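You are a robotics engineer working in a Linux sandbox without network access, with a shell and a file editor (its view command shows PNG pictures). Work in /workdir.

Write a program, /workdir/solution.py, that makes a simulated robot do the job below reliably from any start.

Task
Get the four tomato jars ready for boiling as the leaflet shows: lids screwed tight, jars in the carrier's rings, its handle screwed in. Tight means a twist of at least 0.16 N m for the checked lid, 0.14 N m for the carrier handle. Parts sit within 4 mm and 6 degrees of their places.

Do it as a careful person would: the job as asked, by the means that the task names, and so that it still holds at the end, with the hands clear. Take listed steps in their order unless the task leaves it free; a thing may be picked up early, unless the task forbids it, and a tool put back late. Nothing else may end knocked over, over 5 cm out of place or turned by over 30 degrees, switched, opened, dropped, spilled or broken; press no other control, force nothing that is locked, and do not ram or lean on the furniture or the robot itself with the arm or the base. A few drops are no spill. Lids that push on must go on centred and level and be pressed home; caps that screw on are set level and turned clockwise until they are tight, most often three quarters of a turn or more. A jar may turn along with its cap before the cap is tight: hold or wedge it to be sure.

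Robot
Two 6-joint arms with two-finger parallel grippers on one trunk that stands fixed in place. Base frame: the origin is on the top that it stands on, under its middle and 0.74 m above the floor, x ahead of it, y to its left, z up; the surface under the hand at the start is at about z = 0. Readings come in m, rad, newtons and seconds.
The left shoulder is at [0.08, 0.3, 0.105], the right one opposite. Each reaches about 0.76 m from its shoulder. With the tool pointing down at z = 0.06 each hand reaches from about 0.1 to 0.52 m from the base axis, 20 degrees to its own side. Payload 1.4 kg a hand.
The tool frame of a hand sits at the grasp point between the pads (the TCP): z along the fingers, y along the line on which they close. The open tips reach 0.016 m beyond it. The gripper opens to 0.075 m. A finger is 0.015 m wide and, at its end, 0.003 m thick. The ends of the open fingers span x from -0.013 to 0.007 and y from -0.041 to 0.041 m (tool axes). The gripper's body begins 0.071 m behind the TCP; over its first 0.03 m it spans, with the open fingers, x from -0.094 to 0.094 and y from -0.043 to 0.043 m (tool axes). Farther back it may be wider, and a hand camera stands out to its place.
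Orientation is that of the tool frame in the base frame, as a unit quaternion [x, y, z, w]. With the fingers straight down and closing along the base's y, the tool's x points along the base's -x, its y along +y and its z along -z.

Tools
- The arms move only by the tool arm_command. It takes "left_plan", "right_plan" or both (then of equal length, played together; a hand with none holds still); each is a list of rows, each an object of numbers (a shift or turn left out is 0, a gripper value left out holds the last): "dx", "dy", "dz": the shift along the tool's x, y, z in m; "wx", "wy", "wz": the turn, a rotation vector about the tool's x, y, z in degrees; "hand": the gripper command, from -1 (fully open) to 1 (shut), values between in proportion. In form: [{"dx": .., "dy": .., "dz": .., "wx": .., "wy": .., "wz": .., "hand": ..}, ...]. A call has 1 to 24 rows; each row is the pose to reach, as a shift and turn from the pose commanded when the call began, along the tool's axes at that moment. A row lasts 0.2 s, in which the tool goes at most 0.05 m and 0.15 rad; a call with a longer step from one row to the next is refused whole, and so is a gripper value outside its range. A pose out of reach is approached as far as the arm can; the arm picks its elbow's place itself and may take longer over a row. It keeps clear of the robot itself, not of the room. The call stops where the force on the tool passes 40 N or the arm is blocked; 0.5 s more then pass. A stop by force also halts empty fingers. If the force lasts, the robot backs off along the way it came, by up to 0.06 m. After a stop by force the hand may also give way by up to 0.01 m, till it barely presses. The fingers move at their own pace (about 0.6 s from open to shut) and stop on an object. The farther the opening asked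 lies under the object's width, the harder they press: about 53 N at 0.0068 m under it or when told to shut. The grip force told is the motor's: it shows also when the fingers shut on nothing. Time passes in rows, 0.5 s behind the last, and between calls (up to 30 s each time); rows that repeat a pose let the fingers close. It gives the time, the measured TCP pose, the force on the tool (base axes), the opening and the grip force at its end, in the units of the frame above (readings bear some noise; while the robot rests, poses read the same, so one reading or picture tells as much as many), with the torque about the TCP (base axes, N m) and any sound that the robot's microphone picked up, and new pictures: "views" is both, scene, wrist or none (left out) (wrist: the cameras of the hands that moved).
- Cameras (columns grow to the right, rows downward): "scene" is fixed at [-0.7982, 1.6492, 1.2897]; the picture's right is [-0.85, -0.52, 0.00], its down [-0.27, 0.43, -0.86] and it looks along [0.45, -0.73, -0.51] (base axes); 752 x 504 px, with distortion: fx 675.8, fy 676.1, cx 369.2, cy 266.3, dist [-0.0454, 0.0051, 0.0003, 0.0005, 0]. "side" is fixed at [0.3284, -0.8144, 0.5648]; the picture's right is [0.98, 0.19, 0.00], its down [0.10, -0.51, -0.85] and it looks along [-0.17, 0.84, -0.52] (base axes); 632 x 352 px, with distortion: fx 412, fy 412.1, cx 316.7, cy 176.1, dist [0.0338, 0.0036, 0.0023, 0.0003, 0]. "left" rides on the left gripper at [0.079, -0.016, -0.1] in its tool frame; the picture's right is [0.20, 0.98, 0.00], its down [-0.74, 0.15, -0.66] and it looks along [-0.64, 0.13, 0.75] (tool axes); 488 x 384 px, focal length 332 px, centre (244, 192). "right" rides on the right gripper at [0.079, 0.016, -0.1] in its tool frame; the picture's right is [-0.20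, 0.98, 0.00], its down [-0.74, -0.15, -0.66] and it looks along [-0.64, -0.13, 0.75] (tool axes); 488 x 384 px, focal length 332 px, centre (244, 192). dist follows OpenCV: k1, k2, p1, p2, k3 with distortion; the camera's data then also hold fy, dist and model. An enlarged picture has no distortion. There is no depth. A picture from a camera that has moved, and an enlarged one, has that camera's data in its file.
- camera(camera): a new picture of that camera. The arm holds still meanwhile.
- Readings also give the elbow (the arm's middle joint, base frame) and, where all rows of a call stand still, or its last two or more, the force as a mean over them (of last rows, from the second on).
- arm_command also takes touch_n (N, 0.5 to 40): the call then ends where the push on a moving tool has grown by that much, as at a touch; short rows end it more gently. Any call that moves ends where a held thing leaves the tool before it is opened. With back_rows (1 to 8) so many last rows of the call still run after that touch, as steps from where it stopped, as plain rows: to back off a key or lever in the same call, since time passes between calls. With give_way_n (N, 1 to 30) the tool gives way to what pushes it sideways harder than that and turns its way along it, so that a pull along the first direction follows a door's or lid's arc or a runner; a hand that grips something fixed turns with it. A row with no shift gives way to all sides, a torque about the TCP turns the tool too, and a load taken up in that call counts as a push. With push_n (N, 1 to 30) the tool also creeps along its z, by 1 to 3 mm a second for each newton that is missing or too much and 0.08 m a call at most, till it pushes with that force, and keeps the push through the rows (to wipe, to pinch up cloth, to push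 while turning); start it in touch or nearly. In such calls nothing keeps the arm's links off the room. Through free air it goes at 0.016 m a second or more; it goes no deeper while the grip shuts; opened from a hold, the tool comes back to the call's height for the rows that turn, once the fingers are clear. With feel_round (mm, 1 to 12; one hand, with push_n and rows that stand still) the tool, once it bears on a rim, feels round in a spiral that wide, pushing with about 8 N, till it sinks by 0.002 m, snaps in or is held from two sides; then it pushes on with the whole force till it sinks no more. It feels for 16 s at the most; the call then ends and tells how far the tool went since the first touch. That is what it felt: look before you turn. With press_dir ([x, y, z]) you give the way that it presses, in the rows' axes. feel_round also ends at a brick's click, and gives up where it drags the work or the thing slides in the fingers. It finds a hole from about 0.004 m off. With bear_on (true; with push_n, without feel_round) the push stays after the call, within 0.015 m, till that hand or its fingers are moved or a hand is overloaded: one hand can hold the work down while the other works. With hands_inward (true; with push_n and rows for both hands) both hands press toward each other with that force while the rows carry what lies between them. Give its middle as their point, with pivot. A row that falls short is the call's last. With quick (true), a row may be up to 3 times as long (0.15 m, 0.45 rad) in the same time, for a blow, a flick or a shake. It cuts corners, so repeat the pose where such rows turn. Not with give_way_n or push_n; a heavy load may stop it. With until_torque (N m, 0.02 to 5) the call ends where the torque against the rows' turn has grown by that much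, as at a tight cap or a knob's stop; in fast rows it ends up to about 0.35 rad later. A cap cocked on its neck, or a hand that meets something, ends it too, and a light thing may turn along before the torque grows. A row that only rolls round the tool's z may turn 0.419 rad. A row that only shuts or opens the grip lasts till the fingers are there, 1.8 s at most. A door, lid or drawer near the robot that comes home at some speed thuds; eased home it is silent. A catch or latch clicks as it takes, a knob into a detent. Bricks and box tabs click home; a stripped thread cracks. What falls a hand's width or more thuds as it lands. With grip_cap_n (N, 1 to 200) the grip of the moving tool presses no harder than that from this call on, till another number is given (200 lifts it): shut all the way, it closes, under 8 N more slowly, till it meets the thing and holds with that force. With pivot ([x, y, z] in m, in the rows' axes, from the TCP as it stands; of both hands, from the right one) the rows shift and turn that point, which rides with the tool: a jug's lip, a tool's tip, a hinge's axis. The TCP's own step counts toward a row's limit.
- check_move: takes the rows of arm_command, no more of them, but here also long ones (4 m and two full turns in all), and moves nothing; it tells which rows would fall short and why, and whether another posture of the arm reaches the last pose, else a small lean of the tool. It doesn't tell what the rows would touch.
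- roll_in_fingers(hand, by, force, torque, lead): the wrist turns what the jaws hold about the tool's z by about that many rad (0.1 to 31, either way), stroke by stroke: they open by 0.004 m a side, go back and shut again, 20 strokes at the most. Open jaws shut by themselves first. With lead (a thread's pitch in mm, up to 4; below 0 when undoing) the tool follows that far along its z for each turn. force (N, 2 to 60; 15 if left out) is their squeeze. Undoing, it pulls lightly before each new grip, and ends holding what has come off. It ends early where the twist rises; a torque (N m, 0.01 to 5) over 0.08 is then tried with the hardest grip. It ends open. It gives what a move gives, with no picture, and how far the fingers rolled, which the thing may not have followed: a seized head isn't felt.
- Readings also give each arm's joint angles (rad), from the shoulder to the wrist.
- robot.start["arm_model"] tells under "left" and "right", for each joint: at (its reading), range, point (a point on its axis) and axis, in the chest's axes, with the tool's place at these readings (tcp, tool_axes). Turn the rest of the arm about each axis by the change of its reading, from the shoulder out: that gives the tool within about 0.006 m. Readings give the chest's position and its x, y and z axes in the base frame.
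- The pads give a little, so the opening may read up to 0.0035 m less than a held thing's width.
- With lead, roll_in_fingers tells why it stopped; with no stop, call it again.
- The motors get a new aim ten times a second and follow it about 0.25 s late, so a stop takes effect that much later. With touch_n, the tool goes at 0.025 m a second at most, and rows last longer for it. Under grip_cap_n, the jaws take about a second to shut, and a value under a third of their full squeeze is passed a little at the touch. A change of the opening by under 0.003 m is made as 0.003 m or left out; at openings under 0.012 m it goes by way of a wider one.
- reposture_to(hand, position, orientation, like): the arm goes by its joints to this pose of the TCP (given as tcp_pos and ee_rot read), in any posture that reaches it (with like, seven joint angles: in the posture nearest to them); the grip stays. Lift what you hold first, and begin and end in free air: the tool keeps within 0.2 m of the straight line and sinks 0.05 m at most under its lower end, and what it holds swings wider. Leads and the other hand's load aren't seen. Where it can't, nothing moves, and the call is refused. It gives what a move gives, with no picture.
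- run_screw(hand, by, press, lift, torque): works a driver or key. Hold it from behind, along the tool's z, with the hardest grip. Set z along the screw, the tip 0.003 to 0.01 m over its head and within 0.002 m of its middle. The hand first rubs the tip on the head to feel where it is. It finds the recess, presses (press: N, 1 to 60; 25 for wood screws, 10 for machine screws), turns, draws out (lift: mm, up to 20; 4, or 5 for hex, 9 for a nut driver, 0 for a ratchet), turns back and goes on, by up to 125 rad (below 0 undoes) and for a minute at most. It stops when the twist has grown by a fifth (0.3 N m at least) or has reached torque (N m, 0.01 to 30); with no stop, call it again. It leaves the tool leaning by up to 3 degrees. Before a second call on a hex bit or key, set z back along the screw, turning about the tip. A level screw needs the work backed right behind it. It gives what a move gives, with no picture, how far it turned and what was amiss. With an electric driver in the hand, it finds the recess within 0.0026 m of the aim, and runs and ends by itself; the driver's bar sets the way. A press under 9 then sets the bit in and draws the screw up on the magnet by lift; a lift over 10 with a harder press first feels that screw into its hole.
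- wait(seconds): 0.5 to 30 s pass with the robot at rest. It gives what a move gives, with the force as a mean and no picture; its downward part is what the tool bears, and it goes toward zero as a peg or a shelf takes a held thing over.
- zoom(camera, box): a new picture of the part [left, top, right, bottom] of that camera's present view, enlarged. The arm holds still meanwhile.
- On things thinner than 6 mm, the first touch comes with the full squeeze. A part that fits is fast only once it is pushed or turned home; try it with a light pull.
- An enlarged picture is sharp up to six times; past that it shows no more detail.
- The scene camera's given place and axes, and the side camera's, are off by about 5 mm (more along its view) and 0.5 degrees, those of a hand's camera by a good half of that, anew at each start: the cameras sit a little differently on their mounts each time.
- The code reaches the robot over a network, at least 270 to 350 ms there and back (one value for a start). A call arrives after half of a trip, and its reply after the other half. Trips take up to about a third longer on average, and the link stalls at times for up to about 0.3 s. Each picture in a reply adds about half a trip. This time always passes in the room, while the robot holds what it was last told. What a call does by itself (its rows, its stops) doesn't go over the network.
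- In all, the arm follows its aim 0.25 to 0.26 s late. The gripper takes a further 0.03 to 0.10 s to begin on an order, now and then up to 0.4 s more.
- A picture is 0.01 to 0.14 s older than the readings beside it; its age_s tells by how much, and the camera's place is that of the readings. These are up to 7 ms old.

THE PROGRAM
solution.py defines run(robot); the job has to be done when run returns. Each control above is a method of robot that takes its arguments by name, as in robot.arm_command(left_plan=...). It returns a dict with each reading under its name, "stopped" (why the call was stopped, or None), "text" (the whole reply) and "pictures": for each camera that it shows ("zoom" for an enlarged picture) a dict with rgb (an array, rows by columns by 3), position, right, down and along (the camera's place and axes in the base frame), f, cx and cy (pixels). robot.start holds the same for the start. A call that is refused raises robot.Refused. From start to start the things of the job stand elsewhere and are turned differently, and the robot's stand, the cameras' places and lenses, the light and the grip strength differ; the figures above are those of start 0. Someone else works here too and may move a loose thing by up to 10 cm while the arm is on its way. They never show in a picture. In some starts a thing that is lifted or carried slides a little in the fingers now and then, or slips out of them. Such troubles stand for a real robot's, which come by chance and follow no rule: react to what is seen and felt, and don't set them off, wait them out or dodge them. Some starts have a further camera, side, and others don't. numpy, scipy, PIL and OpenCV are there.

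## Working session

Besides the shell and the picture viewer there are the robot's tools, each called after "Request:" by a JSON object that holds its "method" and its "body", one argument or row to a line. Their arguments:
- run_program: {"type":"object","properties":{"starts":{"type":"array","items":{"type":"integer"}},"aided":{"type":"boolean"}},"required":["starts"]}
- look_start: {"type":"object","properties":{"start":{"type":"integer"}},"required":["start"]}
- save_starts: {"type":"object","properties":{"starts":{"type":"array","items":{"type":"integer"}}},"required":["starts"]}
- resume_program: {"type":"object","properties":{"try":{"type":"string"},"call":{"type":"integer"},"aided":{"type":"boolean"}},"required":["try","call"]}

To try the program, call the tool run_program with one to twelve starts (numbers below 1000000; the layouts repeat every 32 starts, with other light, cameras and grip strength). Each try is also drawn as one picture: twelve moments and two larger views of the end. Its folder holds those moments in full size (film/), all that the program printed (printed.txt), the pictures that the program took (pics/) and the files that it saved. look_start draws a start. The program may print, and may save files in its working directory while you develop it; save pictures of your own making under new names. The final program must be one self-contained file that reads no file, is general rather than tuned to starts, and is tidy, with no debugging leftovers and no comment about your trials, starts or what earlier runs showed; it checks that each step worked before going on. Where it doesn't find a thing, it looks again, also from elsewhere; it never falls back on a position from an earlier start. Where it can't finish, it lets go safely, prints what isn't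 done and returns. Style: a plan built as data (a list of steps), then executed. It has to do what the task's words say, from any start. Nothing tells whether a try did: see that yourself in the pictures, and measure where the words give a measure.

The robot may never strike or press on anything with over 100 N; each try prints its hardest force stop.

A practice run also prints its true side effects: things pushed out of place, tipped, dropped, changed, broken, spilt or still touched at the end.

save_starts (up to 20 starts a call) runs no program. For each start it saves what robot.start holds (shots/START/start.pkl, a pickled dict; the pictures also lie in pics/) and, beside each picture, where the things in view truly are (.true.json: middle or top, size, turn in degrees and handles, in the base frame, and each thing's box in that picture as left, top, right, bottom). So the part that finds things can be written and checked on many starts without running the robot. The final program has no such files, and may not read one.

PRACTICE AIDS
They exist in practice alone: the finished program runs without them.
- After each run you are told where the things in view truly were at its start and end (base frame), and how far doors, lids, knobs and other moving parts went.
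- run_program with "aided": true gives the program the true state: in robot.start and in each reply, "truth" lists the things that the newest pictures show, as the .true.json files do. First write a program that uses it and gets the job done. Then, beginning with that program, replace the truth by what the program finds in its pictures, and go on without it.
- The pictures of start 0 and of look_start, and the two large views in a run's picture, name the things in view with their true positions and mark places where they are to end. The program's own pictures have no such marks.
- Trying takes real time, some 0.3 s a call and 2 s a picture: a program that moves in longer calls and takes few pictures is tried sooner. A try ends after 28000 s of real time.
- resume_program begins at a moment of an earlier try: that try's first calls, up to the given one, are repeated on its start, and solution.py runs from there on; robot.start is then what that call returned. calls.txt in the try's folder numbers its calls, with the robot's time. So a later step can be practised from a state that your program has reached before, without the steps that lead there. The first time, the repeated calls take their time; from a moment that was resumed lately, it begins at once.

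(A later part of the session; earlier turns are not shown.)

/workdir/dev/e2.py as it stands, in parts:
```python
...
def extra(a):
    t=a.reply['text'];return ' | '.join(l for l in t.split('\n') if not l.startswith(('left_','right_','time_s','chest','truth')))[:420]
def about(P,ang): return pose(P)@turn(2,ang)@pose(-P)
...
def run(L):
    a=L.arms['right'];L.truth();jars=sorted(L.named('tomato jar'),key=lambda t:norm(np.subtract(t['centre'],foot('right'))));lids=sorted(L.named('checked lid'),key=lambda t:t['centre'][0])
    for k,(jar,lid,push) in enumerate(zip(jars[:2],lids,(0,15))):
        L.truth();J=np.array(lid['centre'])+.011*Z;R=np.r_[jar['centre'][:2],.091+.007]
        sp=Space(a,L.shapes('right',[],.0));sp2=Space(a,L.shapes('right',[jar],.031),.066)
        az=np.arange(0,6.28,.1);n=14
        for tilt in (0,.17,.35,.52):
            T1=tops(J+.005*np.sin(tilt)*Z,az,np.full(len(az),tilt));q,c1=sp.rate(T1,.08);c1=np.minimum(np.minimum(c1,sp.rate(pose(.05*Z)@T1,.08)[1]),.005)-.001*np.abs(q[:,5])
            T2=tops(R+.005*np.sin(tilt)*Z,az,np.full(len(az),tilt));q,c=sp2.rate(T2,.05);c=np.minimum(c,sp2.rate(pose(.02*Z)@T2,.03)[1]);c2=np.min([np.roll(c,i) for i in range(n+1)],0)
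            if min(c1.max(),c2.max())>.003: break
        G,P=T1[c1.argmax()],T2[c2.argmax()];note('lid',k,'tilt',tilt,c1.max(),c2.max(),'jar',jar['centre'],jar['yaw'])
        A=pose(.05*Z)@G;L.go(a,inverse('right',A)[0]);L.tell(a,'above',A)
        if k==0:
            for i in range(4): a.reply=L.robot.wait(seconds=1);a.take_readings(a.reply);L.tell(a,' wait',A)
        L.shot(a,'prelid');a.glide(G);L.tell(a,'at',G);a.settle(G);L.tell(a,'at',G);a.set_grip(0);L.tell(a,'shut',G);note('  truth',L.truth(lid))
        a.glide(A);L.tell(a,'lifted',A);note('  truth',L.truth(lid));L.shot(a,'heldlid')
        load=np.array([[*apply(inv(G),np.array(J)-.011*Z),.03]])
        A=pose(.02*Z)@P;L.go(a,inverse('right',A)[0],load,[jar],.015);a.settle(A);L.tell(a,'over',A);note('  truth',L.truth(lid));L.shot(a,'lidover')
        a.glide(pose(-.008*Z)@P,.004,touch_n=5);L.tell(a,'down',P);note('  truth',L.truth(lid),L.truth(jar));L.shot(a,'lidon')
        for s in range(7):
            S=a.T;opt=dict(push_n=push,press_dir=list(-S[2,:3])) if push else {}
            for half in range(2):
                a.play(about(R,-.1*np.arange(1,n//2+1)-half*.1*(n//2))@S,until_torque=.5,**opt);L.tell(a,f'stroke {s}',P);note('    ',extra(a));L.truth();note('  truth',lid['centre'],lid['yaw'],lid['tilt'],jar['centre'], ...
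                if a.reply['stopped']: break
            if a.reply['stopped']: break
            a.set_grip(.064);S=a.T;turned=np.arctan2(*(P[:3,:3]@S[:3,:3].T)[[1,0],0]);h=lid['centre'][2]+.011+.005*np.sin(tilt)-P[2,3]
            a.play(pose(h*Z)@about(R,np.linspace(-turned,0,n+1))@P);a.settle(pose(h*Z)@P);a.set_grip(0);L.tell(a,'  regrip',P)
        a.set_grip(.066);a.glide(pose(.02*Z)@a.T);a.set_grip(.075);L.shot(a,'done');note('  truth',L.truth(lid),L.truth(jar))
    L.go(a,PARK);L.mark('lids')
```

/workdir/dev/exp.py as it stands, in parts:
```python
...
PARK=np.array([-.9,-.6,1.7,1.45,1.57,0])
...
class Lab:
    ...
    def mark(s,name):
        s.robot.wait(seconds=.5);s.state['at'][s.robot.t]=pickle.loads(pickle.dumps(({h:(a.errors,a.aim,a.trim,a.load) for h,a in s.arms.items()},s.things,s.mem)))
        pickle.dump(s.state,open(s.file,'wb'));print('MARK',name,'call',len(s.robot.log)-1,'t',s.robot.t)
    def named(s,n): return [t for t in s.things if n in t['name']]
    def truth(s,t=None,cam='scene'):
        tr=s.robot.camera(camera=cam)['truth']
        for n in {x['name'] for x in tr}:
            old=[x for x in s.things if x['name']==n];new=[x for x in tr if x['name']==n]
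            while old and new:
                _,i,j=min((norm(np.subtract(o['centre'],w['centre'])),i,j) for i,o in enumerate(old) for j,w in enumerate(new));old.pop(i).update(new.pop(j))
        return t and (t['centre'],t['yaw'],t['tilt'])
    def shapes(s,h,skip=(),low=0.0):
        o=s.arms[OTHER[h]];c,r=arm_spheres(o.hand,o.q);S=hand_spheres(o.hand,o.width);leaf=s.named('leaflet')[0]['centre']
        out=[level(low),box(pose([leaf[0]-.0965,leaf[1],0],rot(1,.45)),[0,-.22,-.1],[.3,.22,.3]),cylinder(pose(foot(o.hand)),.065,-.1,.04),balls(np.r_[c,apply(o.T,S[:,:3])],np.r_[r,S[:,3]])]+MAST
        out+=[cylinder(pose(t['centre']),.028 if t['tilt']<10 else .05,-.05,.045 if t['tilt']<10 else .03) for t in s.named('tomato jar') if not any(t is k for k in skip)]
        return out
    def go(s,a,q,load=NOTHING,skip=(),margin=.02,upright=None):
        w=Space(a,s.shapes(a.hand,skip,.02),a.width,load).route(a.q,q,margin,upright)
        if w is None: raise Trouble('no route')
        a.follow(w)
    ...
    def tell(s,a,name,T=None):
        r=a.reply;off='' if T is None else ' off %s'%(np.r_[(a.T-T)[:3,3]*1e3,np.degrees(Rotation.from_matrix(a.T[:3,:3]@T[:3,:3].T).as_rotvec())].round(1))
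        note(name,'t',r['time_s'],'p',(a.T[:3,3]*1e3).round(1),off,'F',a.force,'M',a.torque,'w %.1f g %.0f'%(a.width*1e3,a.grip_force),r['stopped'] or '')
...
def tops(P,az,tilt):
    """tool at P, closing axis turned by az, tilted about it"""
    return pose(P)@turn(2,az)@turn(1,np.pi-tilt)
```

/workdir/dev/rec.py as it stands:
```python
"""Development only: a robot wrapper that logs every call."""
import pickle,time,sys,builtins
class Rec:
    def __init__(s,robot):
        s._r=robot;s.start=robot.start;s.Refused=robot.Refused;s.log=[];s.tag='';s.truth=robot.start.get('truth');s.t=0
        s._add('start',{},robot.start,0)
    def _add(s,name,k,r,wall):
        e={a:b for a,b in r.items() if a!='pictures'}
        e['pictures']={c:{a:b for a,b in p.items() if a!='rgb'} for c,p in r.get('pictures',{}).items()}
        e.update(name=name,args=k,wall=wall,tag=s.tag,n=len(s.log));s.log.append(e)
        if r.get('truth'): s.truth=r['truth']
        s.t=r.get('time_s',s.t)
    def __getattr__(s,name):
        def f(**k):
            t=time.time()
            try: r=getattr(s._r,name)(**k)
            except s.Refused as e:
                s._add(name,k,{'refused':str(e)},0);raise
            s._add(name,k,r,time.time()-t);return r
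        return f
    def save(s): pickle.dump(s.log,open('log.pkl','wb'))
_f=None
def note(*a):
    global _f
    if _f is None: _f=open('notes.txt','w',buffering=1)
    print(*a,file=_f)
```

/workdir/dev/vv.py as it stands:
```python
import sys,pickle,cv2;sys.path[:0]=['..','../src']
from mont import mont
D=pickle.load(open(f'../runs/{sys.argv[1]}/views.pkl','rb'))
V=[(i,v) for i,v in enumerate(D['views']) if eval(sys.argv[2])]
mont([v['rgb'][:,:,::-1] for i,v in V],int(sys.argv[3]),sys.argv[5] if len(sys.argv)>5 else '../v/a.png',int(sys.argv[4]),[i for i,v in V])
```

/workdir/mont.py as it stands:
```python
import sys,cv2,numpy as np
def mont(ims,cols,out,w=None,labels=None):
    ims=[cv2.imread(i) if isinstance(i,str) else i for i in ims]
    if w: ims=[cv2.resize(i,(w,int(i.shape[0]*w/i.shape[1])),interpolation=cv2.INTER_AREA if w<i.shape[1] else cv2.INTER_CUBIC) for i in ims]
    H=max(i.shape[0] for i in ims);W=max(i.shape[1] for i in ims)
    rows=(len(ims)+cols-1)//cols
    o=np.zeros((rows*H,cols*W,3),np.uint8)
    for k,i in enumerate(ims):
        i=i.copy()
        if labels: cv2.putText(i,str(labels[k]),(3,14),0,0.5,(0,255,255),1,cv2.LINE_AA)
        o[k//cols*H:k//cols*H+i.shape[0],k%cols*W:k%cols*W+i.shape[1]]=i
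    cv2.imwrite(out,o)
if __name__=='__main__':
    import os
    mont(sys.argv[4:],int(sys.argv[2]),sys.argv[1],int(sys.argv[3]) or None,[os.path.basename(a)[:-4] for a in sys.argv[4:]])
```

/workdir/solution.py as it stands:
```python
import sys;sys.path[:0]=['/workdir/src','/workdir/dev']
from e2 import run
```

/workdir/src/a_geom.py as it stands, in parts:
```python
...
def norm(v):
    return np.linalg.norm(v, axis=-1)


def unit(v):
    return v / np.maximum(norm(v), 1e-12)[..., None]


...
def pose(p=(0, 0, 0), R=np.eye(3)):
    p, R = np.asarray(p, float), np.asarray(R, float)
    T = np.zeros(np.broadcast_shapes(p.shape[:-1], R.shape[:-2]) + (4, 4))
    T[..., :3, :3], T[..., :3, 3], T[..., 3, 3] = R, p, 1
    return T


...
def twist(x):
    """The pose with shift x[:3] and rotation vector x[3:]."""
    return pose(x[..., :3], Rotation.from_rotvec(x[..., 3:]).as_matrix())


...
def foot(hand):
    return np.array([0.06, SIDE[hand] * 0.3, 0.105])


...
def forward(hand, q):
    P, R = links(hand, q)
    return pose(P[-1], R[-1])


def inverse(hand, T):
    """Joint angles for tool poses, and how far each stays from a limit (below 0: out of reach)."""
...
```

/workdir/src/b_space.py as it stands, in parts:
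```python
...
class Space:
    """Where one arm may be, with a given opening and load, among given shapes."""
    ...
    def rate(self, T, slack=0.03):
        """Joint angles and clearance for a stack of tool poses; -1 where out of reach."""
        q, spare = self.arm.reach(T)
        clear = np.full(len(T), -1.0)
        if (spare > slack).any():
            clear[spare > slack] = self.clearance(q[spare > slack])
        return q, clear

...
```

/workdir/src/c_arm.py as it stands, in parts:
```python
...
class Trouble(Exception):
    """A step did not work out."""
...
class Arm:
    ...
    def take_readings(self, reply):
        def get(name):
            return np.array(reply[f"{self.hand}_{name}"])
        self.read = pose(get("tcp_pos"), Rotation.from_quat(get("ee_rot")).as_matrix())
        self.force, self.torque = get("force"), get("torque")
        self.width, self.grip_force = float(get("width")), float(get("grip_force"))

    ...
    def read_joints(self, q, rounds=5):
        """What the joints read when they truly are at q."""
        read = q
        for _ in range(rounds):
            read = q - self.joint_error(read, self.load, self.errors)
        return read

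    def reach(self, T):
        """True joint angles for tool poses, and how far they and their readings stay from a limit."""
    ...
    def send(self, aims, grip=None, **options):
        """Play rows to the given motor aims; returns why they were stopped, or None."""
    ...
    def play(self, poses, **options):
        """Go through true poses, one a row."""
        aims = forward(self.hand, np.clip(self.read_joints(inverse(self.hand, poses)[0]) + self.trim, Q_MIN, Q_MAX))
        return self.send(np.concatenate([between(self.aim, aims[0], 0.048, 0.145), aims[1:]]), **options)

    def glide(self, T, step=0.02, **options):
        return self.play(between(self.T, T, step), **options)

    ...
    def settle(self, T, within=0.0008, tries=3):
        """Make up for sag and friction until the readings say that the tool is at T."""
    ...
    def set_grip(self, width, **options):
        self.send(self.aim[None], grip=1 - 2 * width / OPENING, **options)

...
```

```bash
cd /workdir; cat runs/009_start15/notes.txt | cut -c1-300; cd dev; python3 vv.py 009_start15 "True" 4 400
```

```text
lid 0 tilt 0 0.00499674849073422 0.009096922703014754 jar [0.251, 0.022, 0.05] 91.0
above t 239.4 p [ 230.8 -188.8   75.6]  off [-0.2 -4.8 -1.4 -0.4  0.4 -0.1] F [-0.3  0.2  2.1] M [0.01 0.02 0.06] w 75.0 g 0 
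 wait t 241.3 p [ 230.8 -188.8   75.6]  off [-0.2 -4.8 -1.4 -0.4  0.4 -0.1] F [0.3 0.  1.3] M [ 0.04 -0.02 -0.01] w 75.0 g 0 
 wait t 243.2 p [ 230.8 -188.8   75.6]  off [-0.2 -4.8 -1.4 -0.4  0.4 -0.1] F [ 0.8 -0.5  1.3] M [-0.02  0.03  0.01] w 75.0 g 0 
 wait t 245.1 p [ 230.8 -188.8   75.6]  off [-0.2 -4.8 -1.4 -0.4  0.4 -0.1] F [-0.2  0.7  0.7] M [-0.03  0.04  0.01] w 75.0 g 0 
 wait t 246.9 p [ 230.8 -188.8   75.6]  off [-0.2 -4.8 -1.4 -0.4  0.4 -0.1] F [0.3 0.2 1.5] M [0.03 0.02 0.03] w 75.0 g 0 
at t 248.9 p [ 229.9 -186.6   26.1]  off [-1.1 -2.6 -0.9 -0.3  0.4 -0.2] F [-0.5 -0.4  2.9] M [0.   0.06 0.08] w 75.0 g 0 
at t 252.2 p [ 231.5 -183.5   26.8]  off [ 0.5  0.5 -0.2  0.1 -0.2 -0.1] F [ 1.6  0.3 -1.1] M [0.   0.02 0.08] w 75.0 g 0 
shut t 254.0 p [ 232.1 -182.2   26.7]  off [ 1.1  1.8 -0.3  0.2 -0.5 -0.1] F [1.2 0.4 0.6] M [0.01 0.   0.05] w 52.2 g 52 
  truth ([0.231, -0.184, 0.016], 176.0, 0)
lifted t 256.0 p [ 232.6 -182.2   76.7]  off [ 1.6  1.8 -0.3  0.2 -0.4 -0.3] F [-0.3  0.7 -1.9] M [ 0.   -0.03  0.02] w 52.2 g 52 
  truth ([0.232, -0.183, 0.066], 176.0, 0)
over t 260.7 p [250.4  22.4 118. ]  off [-0.6  0.4  0.  -0.   0.1 -0. ] F [0.5 0.3 0. ] M [-0.04 -0.04 -0.01] w 52.2 g 52 
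  truth ([0.25, 0.021, 0.106], 165.0, 1)
down t 263.2 p [250.3  22.8 115.8]  off [-0.7  0.8 17.8  0.  -0.  -0.1] F [-2.4 -2.  -1.3] M [ 0.03 -0.05  0.04] w 52.2 g 52 stopped in row 3 (right hand): the force on the tool changed by as much as was asked; the commanded pose now lies on the row's line, as far along as the tool got
  truth ([0.25, 0.022, 0.105], 165.0, 0) ([0.251, 0.022, 0.05], 91.0, 0)
stroke 0 t 267.1 p [250.3  22.9 115.9]  off [ -0.7   0.9  17.9  -0.2   0.2 -40.1] F [4.4 5.9 1.5] M [-0.04  0.05  0.09] w 52.2 g 53 
     right joints allow a turn about the tool's z of: [0.698, -3.316]
  truth [0.248, 0.023, 0.104] 125.0 1 [0.251, 0.022, 0.05] 91.0 0
stroke 0 t 270.2 p [251.3  22.7 116.7]  off [  0.3   0.7  18.7  -0.2   0.  -80. ] F [3.5 3.4 2. ] M [ 0.02 -0.01  0.04] w 52.2 g 52 
     right joints allow a turn about the tool's z of: [0.0, -4.014]
  truth [0.251, 0.023, 0.105] 85.0 0 [0.251, 0.022, 0.05] 91.0 0
  regrip t 279.5 p [251.3  21.9 116.7]  off [ 0.3 -0.1 18.7 -0.  -0.1  0.2] F [-2.8 -3.6 -2.2] M [ 0.01 -0.03 -0.05] w 0.0 g 34 
stroke 1 t 281.8 p [251.2  20.2 115.9]  off [  0.2  -1.8  17.9  -0.    0.3 -39.2] F [4.4 4.6 1.6] M [-0.06 -0.02  0.04] w 0.0 g 34 
     right joints allow a turn about the tool's z of: [0.873, -3.316]
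  truth [0.402, 0.05, 0.006] -143.0 0 [0.251, 0.022, 0.05] 91.0 0
stroke 1 t 284.6 p [251.3  20.7 117.1]  off [  0.3  -1.3  19.1   0.1   0.2 -79.2] F [4.  4.5 1.8] M [0.05 0.02 0.05] w 0.0 g 34 
     right joints allow a turn about the tool's z of: [0.175, -4.014]
  truth [0.402, 0.05, 0.006] -143.0 0 [0.251, 0.022, 0.05] 91.0 0
```

View /workdir/v/a.png

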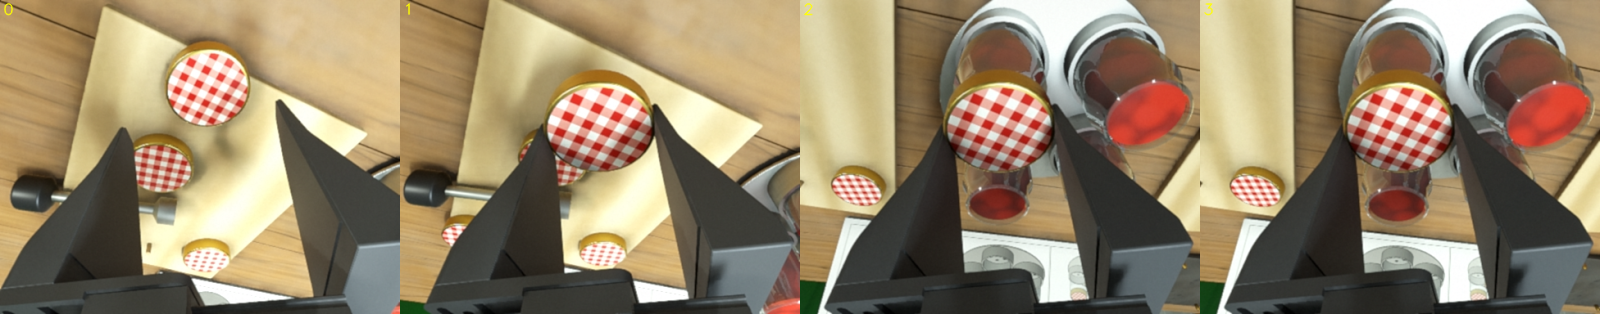

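```bash
cd /workdir; python3 - <<'E'
s=open('dev/e2.py').read()
s=s.replace("""        if k==0:
            for i in range(4): a.reply=L.robot.wait(seconds=1);a.take_readings(a.reply);L.tell(a,' wait',A)
""","")
s=s.replace("""a.glide(pose(-.008*Z)@P,.004,touch_n=5);L.tell(a,'down',P);""","""L.mark('over');a.glide(pose(.012*Z)@P);a.send(np.array([a.aim]*10),push_n=6,press_dir=list(-P[2,:3]));L.tell(a,'down',P);note(extra(a));""")
s=s.replace("""        for s in range(7):""","""        if lid['centre'][2]>.0985: raise Trouble('high')
        for s in range(7):""")
s=s.replace("a.set_grip(0);L.tell(a,'  regrip',P)","a.set_grip(0);L.tell(a,'  regrip',P)\n            if a.width<.045: raise Trouble('lost')")
s=s.replace("'time_s','chest','truth'","'time_s','chest','truth','right joints','left joints'")
open('dev/e2.py','w').write(s)
E
```

```text
(no output)
```

Request:
{"method": "resume_program", "body": {
  "try": "008_start15",
  "call": 153,
  "aided": true
}}

```text
start 15: the program ran to its end; ended at 519 s after 188 calls; force stops 0; side effects: none; picture: runs/010_start15/film.png
truly, at the start (base frame, m): jar carrier middle [0.285, 0.069, 0.016], turned 99.0 degrees; tomato jar middle [0.221, 0.398, 0.051], turned 19.0 degrees; tomato jar middle [0.275, 0.229, 0.051], turned 128.0 degrees; tomato jar middle [0.219, 0.307, 0.051], turned -3.0 degrees; tomato jar middle [0.419, 0.262, 0.051], turned 124.0 degrees; checked lid middle [0.306, -0.192, 0.016], turned -81.0 degrees; checked lid middle [0.231, -0.184, 0.016], turned 176.0 degrees; checked lid middle [0.42, -0.101, 0.016], turned 12.0 degrees; checked lid middle [0.444, -0.243, 0.016], turned 9.0 degrees; carrier handle middle [0.368, -0.229, 0.019], turned -146.0 degrees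; jar board middle [0.3, 0.327, 0.005], turned -83.0 degrees; lid board middle [0.346, -0.162, 0.011], turned -93.0 degrees; trivet base middle [0.575, 0.417, 0.011], turned -90.0 degrees; preserves leaflet middle [0.595, 0.077, 0.133], turned -90.0 degrees
truly, at the end (base frame, m): jar carrier middle [0.285, 0.069, 0.016], turned 99.0 degrees; tomato jar middle [0.319, 0.116, 0.05], turned 27.0 degrees; tomato jar middle [0.251, 0.021, 0.05], turned 108.0 degrees; tomato jar middle [0.24, 0.102, 0.05], turned 45.0 degrees; tomato jar middle [0.332, 0.037, 0.05], turned 154.0 degrees; checked lid middle [0.332, 0.037, 0.087], turned 137.0 degrees; checked lid middle [0.251, 0.021, 0.088], turned -31.0 degrees; checked lid middle [0.42, -0.101, 0.016], turned 12.0 degrees; checked lid middle [0.444, -0.243, 0.016], turned 9.0 degrees; carrier handle middle [0.368, -0.229, 0.019], turned -146.0 degrees; jar board middle [0.3, 0.327, 0.005], turned -83.0 degrees; lid board middle [0.346, -0.162, 0.011], turned -93.0 degrees
MARK over call 20 t 257.9
MARK over call 106 t 390.2
MARK lids call 188 t 518.5
```

```bash
cd /workdir; grep -v '^ *$' runs/010_start15/notes.txt | cut -c1-260 | sed 's/ p \[[^]]*\]//' | tail -n +8
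```

```text
  truth ([0.232, -0.184, 0.066], 176.0, 0)
over t 255.4  off [ 0.2 -0.6 -2.1 -0.1  0.3 -0.2] F [2.6 5.1 1.9] M [-0.05 -0.04 -0.03] w 52.2 g 52 
  truth ([0.25, 0.021, 0.104], 164.0, 1)
down t 261.8  off [-0.2 -1.   3.9  0.4 -0.1 -0.2] F [ 4.2  4.9 10.3] M [-0.12 -0.02  0.03] w 52.2 g 52 
  truth ([0.25, 0.021, 0.091], 164.0, 1) ([0.251, 0.021, 0.05], 91.0, 1)
stroke 0 t 265.7  off [ -1.   -0.5   3.5   0.6   0.1 -40.1] F [4.7 3.5 8.5] M [-0.13  0.03  0.11] w 52.2 g 52 
  truth [0.25, 0.021, 0.09] 124.0 1 [0.251, 0.021, 0.05] 91.0 1
stroke 0 t 268.7  off [ -2.1   1.2   2.9   0.2   0.3 -80. ] F [2.8 1.6 6.2] M [0.02 0.09 0.07] w 52.2 g 52 
  truth [0.249, 0.022, 0.09] 84.0 0 [0.249, 0.022, 0.05] 87.0 0
  regrip t 278.8  off [ 0.7 -0.1  3.2  0.2 -0.   0.5] F [-3.1 -3.3  0.4] M [-0.01  0.06 -0.05] w 52.4 g 52 
stroke 1 t 281.0  off [  1.3  -0.3   3.4   0.2  -0.  -38.7] F [-4.2 -4.4 -0.4] M [ 0.01 -0.01  0.07] w 52.4 g 52 
  truth [0.25, 0.022, 0.09] 46.0 0 [0.25, 0.022, 0.05] 49.0 0
stroke 1 t 283.9  off [  0.2  -0.6   3.2   0.1   0.  -79.1] F [3.9 4.5 2.6] M [0.02 0.   0.03] w 52.4 g 52 
  truth [0.249, 0.022, 0.09] 5.0 0 [0.249, 0.022, 0.05] 8.0 0
  regrip t 292.8  off [-0.5 -0.2  2.9 -0.  -0.1  0.4] F [ 0.6 -1.   0.9] M [-0.01  0.02  0.  ] w 52.4 g 52 
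stroke 2 t 295.0  off [ -0.9   0.1   2.7  -0.4  -0.2 -39.1] F [3.6 3.2 2.7] M [-0.03  0.04  0.05] w 52.4 g 52 
  truth [0.248, 0.022, 0.09] -34.0 1 [0.249, 0.022, 0.05] -11.0 1
stroke 2 t 297.9  off [ -1.3   0.2   2.7  -0.4   0.1 -79.2] F [3.7 3.8 2.2] M [-0.03  0.01  0.06] w 52.4 g 52 
  truth [0.249, 0.022, 0.09] -75.0 1 [0.249, 0.022, 0.05] -47.0 1
  regrip t 307.7  off [-0.2 -0.4  2.7 -0.1  0.   0.4] F [1.8 3.7 4.3] M [-0.01 -0.07 -0.03] w 52.2 g 52 
stroke 3 t 310.0  off [  0.4  -0.7   2.8   0.    0.1 -38.9] F [3.9 5.1 3.2] M [-0.02 -0.03  0.09] w 52.2 g 52 
  truth [0.25, 0.021, 0.089] -114.0 0 [0.25, 0.021, 0.05] -67.0 0
stroke 3 t 312.8  off [  1.7   1.8   2.7  -0.    0.4 -78.9] F [3.2 2.8 4.3] M [-0.04 -0.1   0.09] w 52.2 g 51 
  truth [0.253, 0.023, 0.089] -154.0 0 [0.252, 0.023, 0.05] -106.0 0
  regrip t 324.0  off [-0.3 -0.4  1.9  0.1  0.2  0.1] F [3.8 4.1 3.6] M [-0.08 -0.11 -0.02] w 52.4 g 52 
stroke 4 t 326.2  off [ -0.4  -0.5   1.9   0.5   0.3 -39.3] F [3.8 5.4 3.9] M [-0.12 -0.03  0.06] w 52.4 g 52 
  truth [0.252, 0.021, 0.089] 168.0 1 [0.252, 0.021, 0.05] -133.0 0
stroke 4 t 329.1  off [ -0.5   1.7   1.6   0.5   0.5 -79.4] F [2.4 1.5 0.9] M [-0.02 -0.05  0.08] w 52.4 g 52 
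  truth [0.252, 0.021, 0.089] 128.0 1 [0.252, 0.021, 0.05] -172.0 0
  regrip t 336.9  off [ 0.3 -0.4  1.6  0.1 -0.   0. ] F [-2.4 -3.1  0.1] M [0. 0. 0.] w 52.4 g 52 
stroke 5 t 339.2  off [ -0.2  -0.5   1.5   0.3   0.  -39.4] F [3.6 5.4 3.2] M [-0.02 -0.05  0.08] w 52.4 g 52 
  truth [0.25, 0.021, 0.089] 89.0 0 [0.25, 0.021, 0.05] 163.0 0
stroke 5 t 342.1  off [ -0.4   0.4   1.1   0.3  -0.  -79.3] F [3.5 3.7 4. ] M [0.   0.   0.02] w 52.4 g 52 
  truth [0.251, 0.021, 0.088] 48.0 0 [0.252, 0.021, 0.05] 147.0 0
  regrip t 351.1  off [-0.2  0.3  0.7 -0.  -0.   0.1] F [3.4 5.  4.8] M [-0.04  0.02  0.01] w 52.2 g 52 
stroke 6 t 353.6  off [ -1.2   0.6   0.6   0.1  -0.  -38.9] F [-2.3 -3.3  0. ] M [0.02 0.03 0.07] w 52.2 g 52 
  truth [0.249, 0.022, 0.088] 9.0 0 [0.249, 0.022, 0.05] 138.0 0
stroke 6 t 356.7  off [ -0.2   1.2   0.2   0.1   0.2 -79.4] F [-2.6 -5.2  0.5] M [0.01 0.02 0.06] w 52.2 g 52 
  truth [0.25, 0.022, 0.088] -31.0 0 [0.25, 0.022, 0.05] 108.0 0
  regrip t 364.6  off [-0.2  0.5  0.8 -0.  -0.   0.2] F [3.8 4.7 3.1] M [-0.02  0.02 -0.06] w 52.2 g 52 
  truth ([0.251, 0.021, 0.088], -31.0, 0) ([0.251, 0.021, 0.05], 108.0, 0)
lid 1 tilt 0.17 0.004987232670533063 0.009210856023413455 jar [0.332, 0.036, 0.05] 102.0
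above t 373.4  off [-0.2 -0.6 -3.5 -0.2 -0.  -0.2] F [4.  2.6 0.6] M [-0.1   0.03 -0.07] w 75.0 g 0 
at t 375.4  off [-0.3 -1.7  0.1 -0.2 -0.1 -0.1] F [0.3 1.4 2.6] M [-0.02  0.03 -0.06] w 75.0 g 0 
at t 378.6  off [ 1.   0.9 -0.1  0.1 -0.1 -0.1] F [-2.5 -1.  -0.2] M [-0.02 -0.01  0.02] w 75.0 g 0 
shut t 380.6  off [ 1.1  1.9 -0.1  0.2  0.   0.2] F [0.3 0.2 0.4] M [ 0.02 -0.02 -0.01] w 52.2 g 51 
  truth ([0.306, -0.191, 0.016], -81.0, 0)
lifted t 382.6  off [ 1.   1.5 -0.9  0.2  0.1  0. ] F [-0.7 -0.1 -2.5] M [ 0.   -0.06  0.01] w 52.4 g 52 
  truth ([0.306, -0.191, 0.065], -81.0, 0)
over t 387.7  off [ 0.1  0.2 -0.3 -0.3  0.1  0. ] F [-4.5 -5.  -3. ] M [ 0.04 -0.05 -0.02] w 52.2 g 51 
  truth ([0.332, 0.036, 0.107], -24.0, 0)
down t 394.1  off [-0.9 -0.8  3.2 -0.3  0.2  0. ] F [-2.9 -4.4  2.7] M [ 0.03  0.04 -0.01] w 52.2 g 51 
  truth ([0.331, 0.034, 0.091], -24.0, 0) ([0.331, 0.034, 0.05], 102.0, 0)
stroke 0 t 398.1  off [ -1.6  -0.2   1.2   0.4  -0.1 -39. ] F [-3.8 -4.4 11.7] M [ 0.04 -0.07  0.11] w 52.2 g 52 
  truth [0.331, 0.035, 0.09] -63.0 0 [0.331, 0.035, 0.05] 102.0 0
stroke 0 t 400.9  off [ -0.8  -0.3   0.5  -0.4   0.7 -79.9] F [-3.2 -3.8 14.4] M [ 0.11 -0.21  0.05] w 52.2 g 52 
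  truth [0.331, 0.035, 0.09] -104.0 0 [0.331, 0.035, 0.05] 101.0 0
  regrip t 410.5  off [-0.5  0.8  3.7  0.1 -0.   0.2] F [-3.2 -3.9  0.3] M [ 0.04 -0.02  0.01] w 52.2 g 52 
stroke 1 t 412.9  off [ -0.6  -0.3   0.6   1.1  -0.7 -38.8] F [ 2.1  1.5 17.5] M [ 0.03 -0.03  0.08] w 52.2 g 52 
  truth [0.331, 0.034, 0.089] -143.0 0 [0.331, 0.034, 0.05] 99.0 0
stroke 1 t 415.7  off [ -0.3  -0.6  -0.   -0.3   0.1 -79.8] F [ 1.4 -0.2 17.5] M [ 0.12 -0.16  0.11] w 52.2 g 52 
  truth [0.331, 0.034, 0.089] 176.0 0 [0.331, 0.034, 0.05] 99.0 0
  regrip t 426.5  off [-0.3 -0.5  0.5 -0.3  0.1  0.2] F [-4.5 -5.3  0.5] M [-0.01  0.01  0.  ] w 52.2 g 52 
stroke 2 t 428.7  off [ -1.5  -0.3  -2.9   0.7  -0.3 -39.2] F [-0.3 -2.4 14. ] M [0.13 0.04 0.05] w 52.2 g 52 
  truth [0.331, 0.035, 0.088] 137.0 0 [0.331, 0.035, 0.05] 98.0 0
stroke 2 t 431.6  off [ -0.6  -1.2  -4.3   0.2   0.4 -79.9] F [ 1.4  1.  19.8] M [-0.32  0.03  0.09] w 52.2 g 52 
  truth [0.331, 0.035, 0.087] 96.0 0 [0.331, 0.035, 0.05] 98.0 0
  regrip t 442.4  off [-1.   0.2  0.2 -0.   0.3  0. ] F [-2.4 -3.5  0.5] M [-0.04  0.07  0.01] w 52.4 g 52 
stroke 3 t 444.7  off [ -2.4  -1.5  -2.1   0.7  -0.2 -38.8] F [ 1.8  1.7 16.8] M [-0.03  0.03  0.17] w 52.4 g 52 
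  truth [0.33, 0.033, 0.087] 57.0 0 [0.33, 0.033, 0.05] 73.0 0
stroke 3 t 447.5  off [  0.4   0.9  -2.3  -0.    0.2 -80. ] F [-2.9 -5.5 12. ] M [ 0.01 -0.19  0.15] w 52.4 g 50 
  truth [0.332, 0.036, 0.087] 16.0 0 [0.332, 0.036, 0.05] 32.0 0
  regrip t 458.0  off [-0.5  0.6  0.4 -0.1 -0.1  0.2] F [-1.9 -2.3 -0.1] M [-0.03  0.03  0.01] w 52.2 g 52 
stroke 4 t 460.6  off [ -2.9  -0.9  -1.6  -0.   -0.3 -38.6] F [-1.5 -3.1 14.8] M [0.08 0.06 0.17] w 52.2 g 51 
  truth [0.328, 0.035, 0.087] -23.0 0 [0.329, 0.035, 0.05] -6.0 0
stroke 4 t 463.5  off [  1.4   0.9  -1.7  -0.1  -0.2 -79.6] F [ 0.5 -0.9 17.3] M [-0.05 -0.08  0.15] w 52.2 g 52 
  truth [0.332, 0.037, 0.087] -64.0 0 [0.332, 0.037, 0.05] -47.0 0
  regrip t 474.1  off [-0.2 -0.1 -0.2 -0.   0.1  0.2] F [0.7 0.4 0.9] M [ 0.02 -0.03  0.01] w 52.2 g 52 
stroke 5 t 476.4  off [ -2.1  -0.7  -2.8   0.5  -0.1 -38.3] F [-2.8 -2.7 14.1] M [ 0.09 -0.12  0.15] w 52.2 g 52 
  truth [0.33, 0.037, 0.087] -102.0 0 [0.33, 0.037, 0.05] -85.0 0
stroke 5 t 479.2  off [  0.8  -0.1  -2.5   0.1   0.1 -79.7] F [-2.8 -3.1 12.9] M [-0.05 -0.16  0.12] w 52.2 g 52 
  truth [0.332, 0.036, 0.087] -143.0 0 [0.332, 0.036, 0.05] -127.0 0
  regrip t 490.0  off [-0.3  0.3  1.8  0.3 -0.2  0.2] F [4.  4.6 4.7] M [-0.03  0.02  0.  ] w 52.2 g 52 
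stroke 6 t 492.3  off [ -2.4  -2.7  -0.3   0.4  -0.3 -38.7] F [ 2.2  2.  15.9] M [-0.13  0.08  0.15] w 52.2 g 52 
  truth [0.329, 0.034, 0.087] 178.0 0 [0.329, 0.034, 0.05] -165.0 0
stroke 6 t 495.4  off [  0.1   1.1  -0.8   0.1  -0.4 -79.8] F [-2.5 -4.7 14.6] M [ 0.08 -0.1   0.08] w 52.2 g 52 
  truth [0.332, 0.037, 0.087] 137.0 0 [0.332, 0.037, 0.05] 154.0 0
  regrip t 506.4  off [ 0.1 -0.5 -0.2 -0.1  0.2  0.5] F [5.  4.2 3.9] M [-0.06  0.01  0.01] w 52.4 g 52 
  truth ([0.332, 0.037, 0.087], 137.0, 0) ([0.332, 0.037, 0.05], 154.0, 0)
```

```bash
cd /workdir; tail -3 runs/010_start15/calls.txt; grep -n "wait" runs/010_start15/calls.txt
cat > dev/e3.py <<'E'
from exp import *
from e2 import extra,about
def spin(P,axis,ang): return pose(P)@twist(np.c_[np.zeros((len(ang),3)),np.outer(ang,axis)])@pose(-P)
@runner
def run(L):
    a=L.arms['right'];L.truth();jars=sorted(L.named('tomato jar'),key=lambda t:norm(np.subtract(t['centre'],foot('right'))));jar=jars[1]
    lid=min(L.named('checked lid'),key=lambda t:norm(np.subtract(t['centre'],jar['centre'])));car=L.named('jar carrier')[0]
    R=np.r_[jar['centre'][:2],.099];B=np.r_[jar['centre'][:2],.009];sp2=Space(a,L.shapes('right',[jar],.031),.066);az=np.arange(0,6.28,.1);n=9;tilt=.3
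    T2=tops(R,az,np.full(len(az),tilt));q,c=sp2.rate(T2,.02);sl=np.where(c>.003,a.reach(T2)[1],-1);c2=np.min([np.roll(sl,i) for i in range(n+1)],0);P=T2[c2.argmax()];note('slack',c2.max())
    L.go(a,inverse('right',pose(.03*Z)@P)[0],skip=[jar]);a.set_grip(.064)
    def tr(): L.truth();note('   rel',(lid['yaw']-jar['yaw']+180)%360-180,'jar',jar['centre'],jar['yaw'],jar['tilt'],'lid',lid['centre'],'car',car['centre'],car['yaw'],car['tilt'])
    mid=(about(R,-.35)@P)[:3,0]*[1,1,0];mid=unit(mid)
    for name,push,lean in (('p25',25,0),('p30',30,0),('p15 l5',15,5),('p15 l8',15,8),('p15 l11',15,11),('p15 l14',15,14)):
        a.glide(P);a.settle(P);a.set_grip(0);note(name);tr();S=a.T
        a.send(np.array([a.aim]*8),push_n=push,press_dir=list(-S[2,:3]));L.tell(a,' pressed',P)
        K=np.eye(4)
        if lean:
            Ks=spin(B,mid,rad(lean)*np.arange(1,7)/6);S=a.T;a.play(Ks@S,push_n=push,press_dir=list(-S[2,:3]));L.tell(a,' leant',Ks[-1]@S);tr();K=Ks[-1]
        S=a.T;a.play(K@about(R,-.06*np.arange(1,13))@inv(K)@S,until_torque=.3,push_n=push,press_dir=list(-S[2,:3]));L.tell(a,' stroke',P);note('   ',extra(a));tr()
        if lean:
            S=a.T;a.play(spin(B,mid,-rad(lean)*np.arange(1,7)/6)@S);L.tell(a,' upright',P)
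        a.glide(pose([*(R-a.T[:3,3])])@a.T);a.set_grip(.064);tr()
    a.glide(pose(.03*Z)@a.T);L.go(a,PARK)
E
sed -i 's/from e2/from e3/' solution.py
```

```text
339 511.9 s camera
340 517.1 s arm_command
341 518.5 s wait
42:42 92.0 s wait
153:153 234.4 s wait
173:173 257.9 s wait
259:259 390.2 s wait
341:341 518.5 s wait
```

Request:
{"method": "resume_program", "body": {
  "try": "010_start15",
  "call": 341,
  "aided": true
}}

```text
start 15: the program ran to its end; ended at 657 s after 88 calls; force stops 0; side effects: none; picture: runs/011_start15/film.png
truly, at the start (base frame, m): jar carrier middle [0.285, 0.069, 0.016], turned 99.0 degrees; tomato jar middle [0.221, 0.398, 0.051], turned 19.0 degrees; tomato jar middle [0.275, 0.229, 0.051], turned 128.0 degrees; tomato jar middle [0.219, 0.307, 0.051], turned -3.0 degrees; tomato jar middle [0.419, 0.262, 0.051], turned 124.0 degrees; checked lid middle [0.306, -0.192, 0.016], turned -81.0 degrees; checked lid middle [0.231, -0.184, 0.016], turned 176.0 degrees; checked lid middle [0.42, -0.101, 0.016], turned 12.0 degrees; checked lid middle [0.444, -0.243, 0.016], turned 9.0 degrees; carrier handle middle [0.368, -0.229, 0.019], turned -146.0 degrees; jar board middle [0.3, 0.327, 0.005], turned -83.0 degrees; lid board middle [0.346, -0.162, 0.011], turned -93.0 degrees; trivet base middle [0.575, 0.417, 0.011], turned -90.0 degrees; preserves leaflet middle [0.595, 0.077, 0.133], turned -90.0 degrees
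truly, at the end (base frame, m): jar carrier middle [0.285, 0.069, 0.016], turned 99.0 degrees; tomato jar middle [0.319, 0.116, 0.05], turned 27.0 degrees; tomato jar middle [0.251, 0.022, 0.05], turned 108.0 degrees; tomato jar middle [0.24, 0.102, 0.05], turned 45.0 degrees; tomato jar middle [0.33, 0.036, 0.05], turned -64.0 degrees; checked lid middle [0.33, 0.036, 0.087], turned -95.0 degrees; checked lid middle [0.251, 0.022, 0.088], turned -31.0 degrees; checked lid middle [0.42, -0.101, 0.016], turned 12.0 degrees; checked lid middle [0.444, -0.243, 0.016], turned 9.0 degrees; carrier handle middle [0.368, -0.229, 0.019], turned -146.0 degrees; jar board middle [0.3, 0.327, 0.005], turned -83.0 degrees; lid board middle [0.346, -0.162, 0.011], turned -93.0 degrees
```

```bash
cd /workdir; grep -v '^ *$' runs/011_start15/notes.txt | cut -c1-300 | sed 's/ p \[[^]]*\]//'
```

```text
slack 0.38140488908655357
p25
   rel -17.0 jar [0.33, 0.036, 0.05] 154.0 0 lid [0.33, 0.036, 0.087] car [0.285, 0.069, 0.016] 99.0 0
 pressed t 534.9  off [-3.2 -1.9 -3.2  0.6 -0.3  0.2] F [-0.7 -3.5 24.7] M [-0.01  0.08  0.09] w 52.4 g 52 
 stroke t 539.7  off [ -2.2  -0.1  -7.7   0.5  -1.2 -39.3] F [-4.6 -4.6 25.3] M [ 0.16 -0.08  0.23] w 52.4 g 52 
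   rel -24.0 jar [0.331, 0.037, 0.05] 122.0 0 lid [0.331, 0.037, 0.087] car [0.285, 0.069, 0.016] 99.0 0
   rel -24.0 jar [0.331, 0.037, 0.05] 122.0 0 lid [0.331, 0.037, 0.087] car [0.285, 0.069, 0.016] 99.0 0
p30
   rel -24.0 jar [0.332, 0.037, 0.05] 122.0 0 lid [0.332, 0.037, 0.087] car [0.285, 0.069, 0.016] 99.0 0
 pressed t 553.9  off [-2.7 -1.8 -9.5  0.7 -0.6  0.4] F [-1.3 -2.6 25.2] M [0.06 0.1  0.05] w 52.2 g 52 
 stroke t 558.7  off [ -2.9  -1.  -12.6   0.5  -1.3 -38.4] F [-1.4 -2.4 31.5] M [ 0.19 -0.06  0.34] w 52.2 g 52 
   rel -30.0 jar [0.331, 0.038, 0.05] 90.0 0 lid [0.331, 0.038, 0.087] car [0.285, 0.069, 0.016] 99.0 0
   rel -30.0 jar [0.331, 0.037, 0.05] 90.0 0 lid [0.331, 0.037, 0.087] car [0.285, 0.069, 0.016] 99.0 0
p15 l5
   rel -30.0 jar [0.331, 0.037, 0.05] 90.0 0 lid [0.331, 0.037, 0.087] car [0.285, 0.069, 0.016] 99.0 0
 pressed t 572.5  off [-1.2  0.6 -0.4  1.  -0.3  0.2] F [ 0.9  0.3 16.6] M [0.   0.11 0.06] w 52.2 g 50 
 leant t 574.6  off [ 0.7 -0.7  1.6  0.1  0.1 -0.3] F [-0.4 -2.1 17. ] M [0.2  0.29 0.02] w 52.0 g 50 
   rel -30.0 jar [0.329, 0.038, 0.052] 89.0 5 lid [0.327, 0.04, 0.089] car [0.285, 0.069, 0.016] 99.0 0
 stroke t 579.6  off [ -5.3   6.1   0.6   0.2  -6.3 -39.6] F [-2.8 -5.8 13.5] M [0.24 0.11 0.19] w 52.0 g 50 
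   rel -30.0 jar [0.329, 0.039, 0.052] 50.0 5 lid [0.328, 0.042, 0.089] car [0.285, 0.069, 0.016] 99.0 0
 upright t 582.2  off [  0.4   0.2  -0.5   1.   -1.4 -41. ] F [-1.6 -0.2 13.8] M [ 0.06 -0.11 -0.03] w 52.0 g 49 
   rel -30.0 jar [0.331, 0.038, 0.05] 49.0 0 lid [0.331, 0.038, 0.087] car [0.285, 0.069, 0.016] 99.0 0
p15 l8
   rel -30.0 jar [0.331, 0.037, 0.05] 49.0 0 lid [0.331, 0.037, 0.087] car [0.285, 0.069, 0.016] 99.0 0
 pressed t 595.6  off [-1.7 -0.3 -3.6  0.5 -0.3  0.4] F [ 1.3  1.7 14.5] M [-0.05  0.28  0.03] w 52.4 g 52 
 leant t 597.8  off [ 0.9 -1.3  2.4 -0.1 -0.2 -0.4] F [-3.1 -5.4 15.9] M [0.19 0.29 0.02] w 52.4 g 52 
   rel -30.0 jar [0.328, 0.039, 0.053] 49.0 8 lid [0.324, 0.042, 0.089] car [0.285, 0.069, 0.016] 99.0 0
 stroke t 602.0  off [ -9.1   6.9  -2.5  -1.7  -9.3 -39.8] F [ 0.  -0.2 18.5] M [0.14 0.24 0.14] w 52.4 g 52 
   rel -30.0 jar [0.328, 0.038, 0.053] 9.0 8 lid [0.325, 0.043, 0.089] car [0.285, 0.069, 0.016] 99.0 0
 upright t 604.6  off [  1.6   1.4  -3.4   1.   -1.7 -41.5] F [-0.8  0.4 15.2] M [ 0.08 -0.27 -0.08] w 52.4 g 52 
   rel -30.0 jar [0.331, 0.037, 0.05] 8.0 0 lid [0.331, 0.037, 0.087] car [0.285, 0.069, 0.016] 99.0 0
p15 l11
   rel -30.0 jar [0.331, 0.036, 0.05] 8.0 0 lid [0.331, 0.036, 0.087] car [0.285, 0.069, 0.016] 99.0 0
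 pressed t 617.1  off [-1.1  0.  -0.9  0.8 -0.4  0.4] F [ 3.3  2.  15.6] M [-0.03  0.16  0.03] w 52.0 g 52 
 leant t 619.2  off [ 2.  -1.2  3.7 -0.1 -0.6  0.2] F [-1.7 -1.2 21.3] M [0.08 0.27 0.04] w 52.0 g 52 
   rel -31.0 jar [0.327, 0.04, 0.054] 9.0 12 lid [0.321, 0.044, 0.09] car [0.285, 0.069, 0.016] 99.0 0
 stroke t 623.0  off [ -9.4  10.4   1.   -2.  -13.  -39.6] F [-1.2 -0.6 16. ] M [0.13 0.13 0.11] w 52.0 g 52 
   rel -31.0 jar [0.327, 0.039, 0.054] -33.0 10 lid [0.325, 0.046, 0.09] car [0.285, 0.069, 0.016] 99.0 0
 upright t 625.7  off [  1.9  -0.1  -1.    0.8  -1.9 -41.4] F [-0.5  0.1 14.2] M [ 0.16 -0.21 -0.05] w 52.0 g 52 
   rel -30.0 jar [0.332, 0.036, 0.05] -36.0 0 lid [0.332, 0.036, 0.087] car [0.285, 0.069, 0.016] 99.0 0
p15 l14
   rel -31.0 jar [0.331, 0.037, 0.05] -25.0 0 lid [0.331, 0.037, 0.087] car [0.285, 0.069, 0.016] 99.0 0
 pressed t 639.1  off [-1.4 -0.7 -2.2  0.5 -0.1  0.3] F [ 1.9  0.4 15.1] M [0.   0.12 0.05] w 52.0 g 52 
 leant t 641.2  off [ 2.7 -1.7  5.  -0.  -1.2  0.2] F [-4.6 -4.  17.1] M [0.16 0.2  0.07] w 52.0 g 52 
   rel -31.0 jar [0.326, 0.041, 0.055] -25.0 15 lid [0.318, 0.047, 0.091] car [0.285, 0.069, 0.016] 99.0 0
 stroke t 645.0  off [-11.6  12.4  -0.7  -3.1 -16.9 -39.9] F [-3.1 -4.6 16. ] M [0.15 0.04 0.12] w 52.0 g 52 
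   rel -30.0 jar [0.327, 0.041, 0.055] -68.0 14 lid [0.323, 0.049, 0.091] car [0.285, 0.069, 0.016] 99.0 0
 upright t 647.7  off [  1.7  -0.7  -2.9   0.7  -2.1 -41.9] F [-1.8 -0.5 16.5] M [ 0.2  -0.2  -0.07] w 52.0 g 52 
   rel -30.0 jar [0.332, 0.036, 0.05] -70.0 0 lid [0.332, 0.036, 0.087] car [0.285, 0.069, 0.016] 99.0 0
```

```bash
cd /workdir; cat > dev/e4.py <<'E'
from exp import *
from e2 import extra,about
@runner
def run(L):
    a=L.arms['right'];L.truth();jars=sorted(L.named('tomato jar'),key=lambda t:norm(np.subtract(t['centre'],foot('right'))));jar=jars[1]
    lid=min(L.named('checked lid'),key=lambda t:norm(np.subtract(t['centre'],jar['centre'])));car=L.named('jar carrier')[0]
    R=np.r_[jar['centre'][:2],.099];sp2=Space(a,L.shapes('right',[jar],.031),.066);az=np.arange(0,6.28,.1);n=9;tilt=.3
    T2=tops(R,az,np.full(len(az),tilt));q,c=sp2.rate(T2,.02);sl=np.where(c>.003,a.reach(T2)[1],-1);c2=np.min([np.roll(sl,i) for i in range(n+1)],0);P=T2[c2.argmax()]
    L.go(a,inverse('right',pose(.03*Z)@P)[0],skip=[jar]);a.set_grip(.064)
    def tr(): L.truth();note('   rel',(lid['yaw']-jar['yaw']+180)%360-180,'jar',jar['centre'],jar['yaw'],jar['tilt'],'car',car['centre'],car['yaw'],car['tilt'])
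    side=unit((about(R,-.3)@P)[:3,1]*[1,1,0])
    for push,off,tq in ((30,0,.06),(30,0,.1),(30,0,.14),(30,0,.18),(30,0,.22),(30,.006,.22),(30,.012,.22),(30,.012,.3),(30,-.012,.4)):
        P0=about(R,-.5)@P;a.glide(P0);a.settle(P0,.002);a.set_grip(0);note('== push',push,'off',off,'tq',tq);S=a.T;o=dict(push_n=push,press_dir=list(-S[2,:3]))
        a.send(np.array([a.aim]*8),**o);S=a.T
        a.play(about(R,.1*np.arange(1,6))@S,push_n=push,press_dir=list(-S[2,:3]));tr();S=a.T;o=dict(push_n=push,press_dir=list(-S[2,:3]))
        if off: a.play(pose(np.outer(np.arange(1,7)/6,side*off))@S,**o);L.tell(a,' side',P);tr()
        A=a.aim
        if off: A=pose(side*off)@S;A[2,3]=a.T[2,3];a.aim=forward('right',a.read_joints(inverse('right',A)[0]))
        else: A=S
        a.play(about(A[:3,3],-.035*np.arange(1,24))@A,until_torque=tq,**o);L.tell(a,' stroke',P);tr()
        a.glide(pose([*(R-a.T[:3,3])])@a.T);a.set_grip(.064)
    a.glide(pose(.03*Z)@a.T);L.go(a,PARK)
E
sed -i 's/from e3/from e4/' solution.py
```

```text
(no output)
```

Request:
{"method": "resume_program", "body": {
  "try": "010_start15",
  "call": 341,
  "aided": true
}}

```text
start 15: the program ran to its end; ended at 706 s after 107 calls; force stops 0; side effects: none; picture: runs/012_start15/film.png
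truly, at the start (base frame, m): jar carrier middle [0.285, 0.069, 0.016], turned 99.0 degrees; tomato jar middle [0.221, 0.398, 0.051], turned 19.0 degrees; tomato jar middle [0.275, 0.229, 0.051], turned 128.0 degrees; tomato jar middle [0.219, 0.307, 0.051], turned -3.0 degrees; tomato jar middle [0.419, 0.262, 0.051], turned 124.0 degrees; checked lid middle [0.306, -0.192, 0.016], turned -81.0 degrees; checked lid middle [0.231, -0.184, 0.016], turned 176.0 degrees; checked lid middle [0.42, -0.101, 0.016], turned 12.0 degrees; checked lid middle [0.444, -0.243, 0.016], turned 9.0 degrees; carrier handle middle [0.368, -0.229, 0.019], turned -146.0 degrees; jar board middle [0.3, 0.327, 0.005], turned -83.0 degrees; lid board middle [0.346, -0.162, 0.011], turned -93.0 degrees; trivet base middle [0.575, 0.417, 0.011], turned -90.0 degrees; preserves leaflet middle [0.595, 0.077, 0.133], turned -90.0 degrees
truly, at the end (base frame, m): jar carrier middle [0.286, 0.07, 0.016], turned 99.0 degrees; tomato jar middle [0.319, 0.117, 0.05], turned 27.0 degrees; tomato jar middle [0.252, 0.022, 0.05], turned 109.0 degrees; tomato jar middle [0.241, 0.103, 0.05], turned 45.0 degrees; tomato jar middle [0.331, 0.035, 0.05], turned -155.0 degrees; checked lid middle [0.331, 0.035, 0.087], turned 175.0 degrees; checked lid middle [0.252, 0.022, 0.088], turned -31.0 degrees; checked lid middle [0.42, -0.101, 0.016], turned 12.0 degrees; checked lid middle [0.444, -0.243, 0.016], turned 9.0 degrees; carrier handle middle [0.368, -0.229, 0.019], turned -146.0 degrees; jar board middle [0.3, 0.327, 0.005], turned -83.0 degrees; lid board middle [0.346, -0.162, 0.011], turned -93.0 degrees
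```

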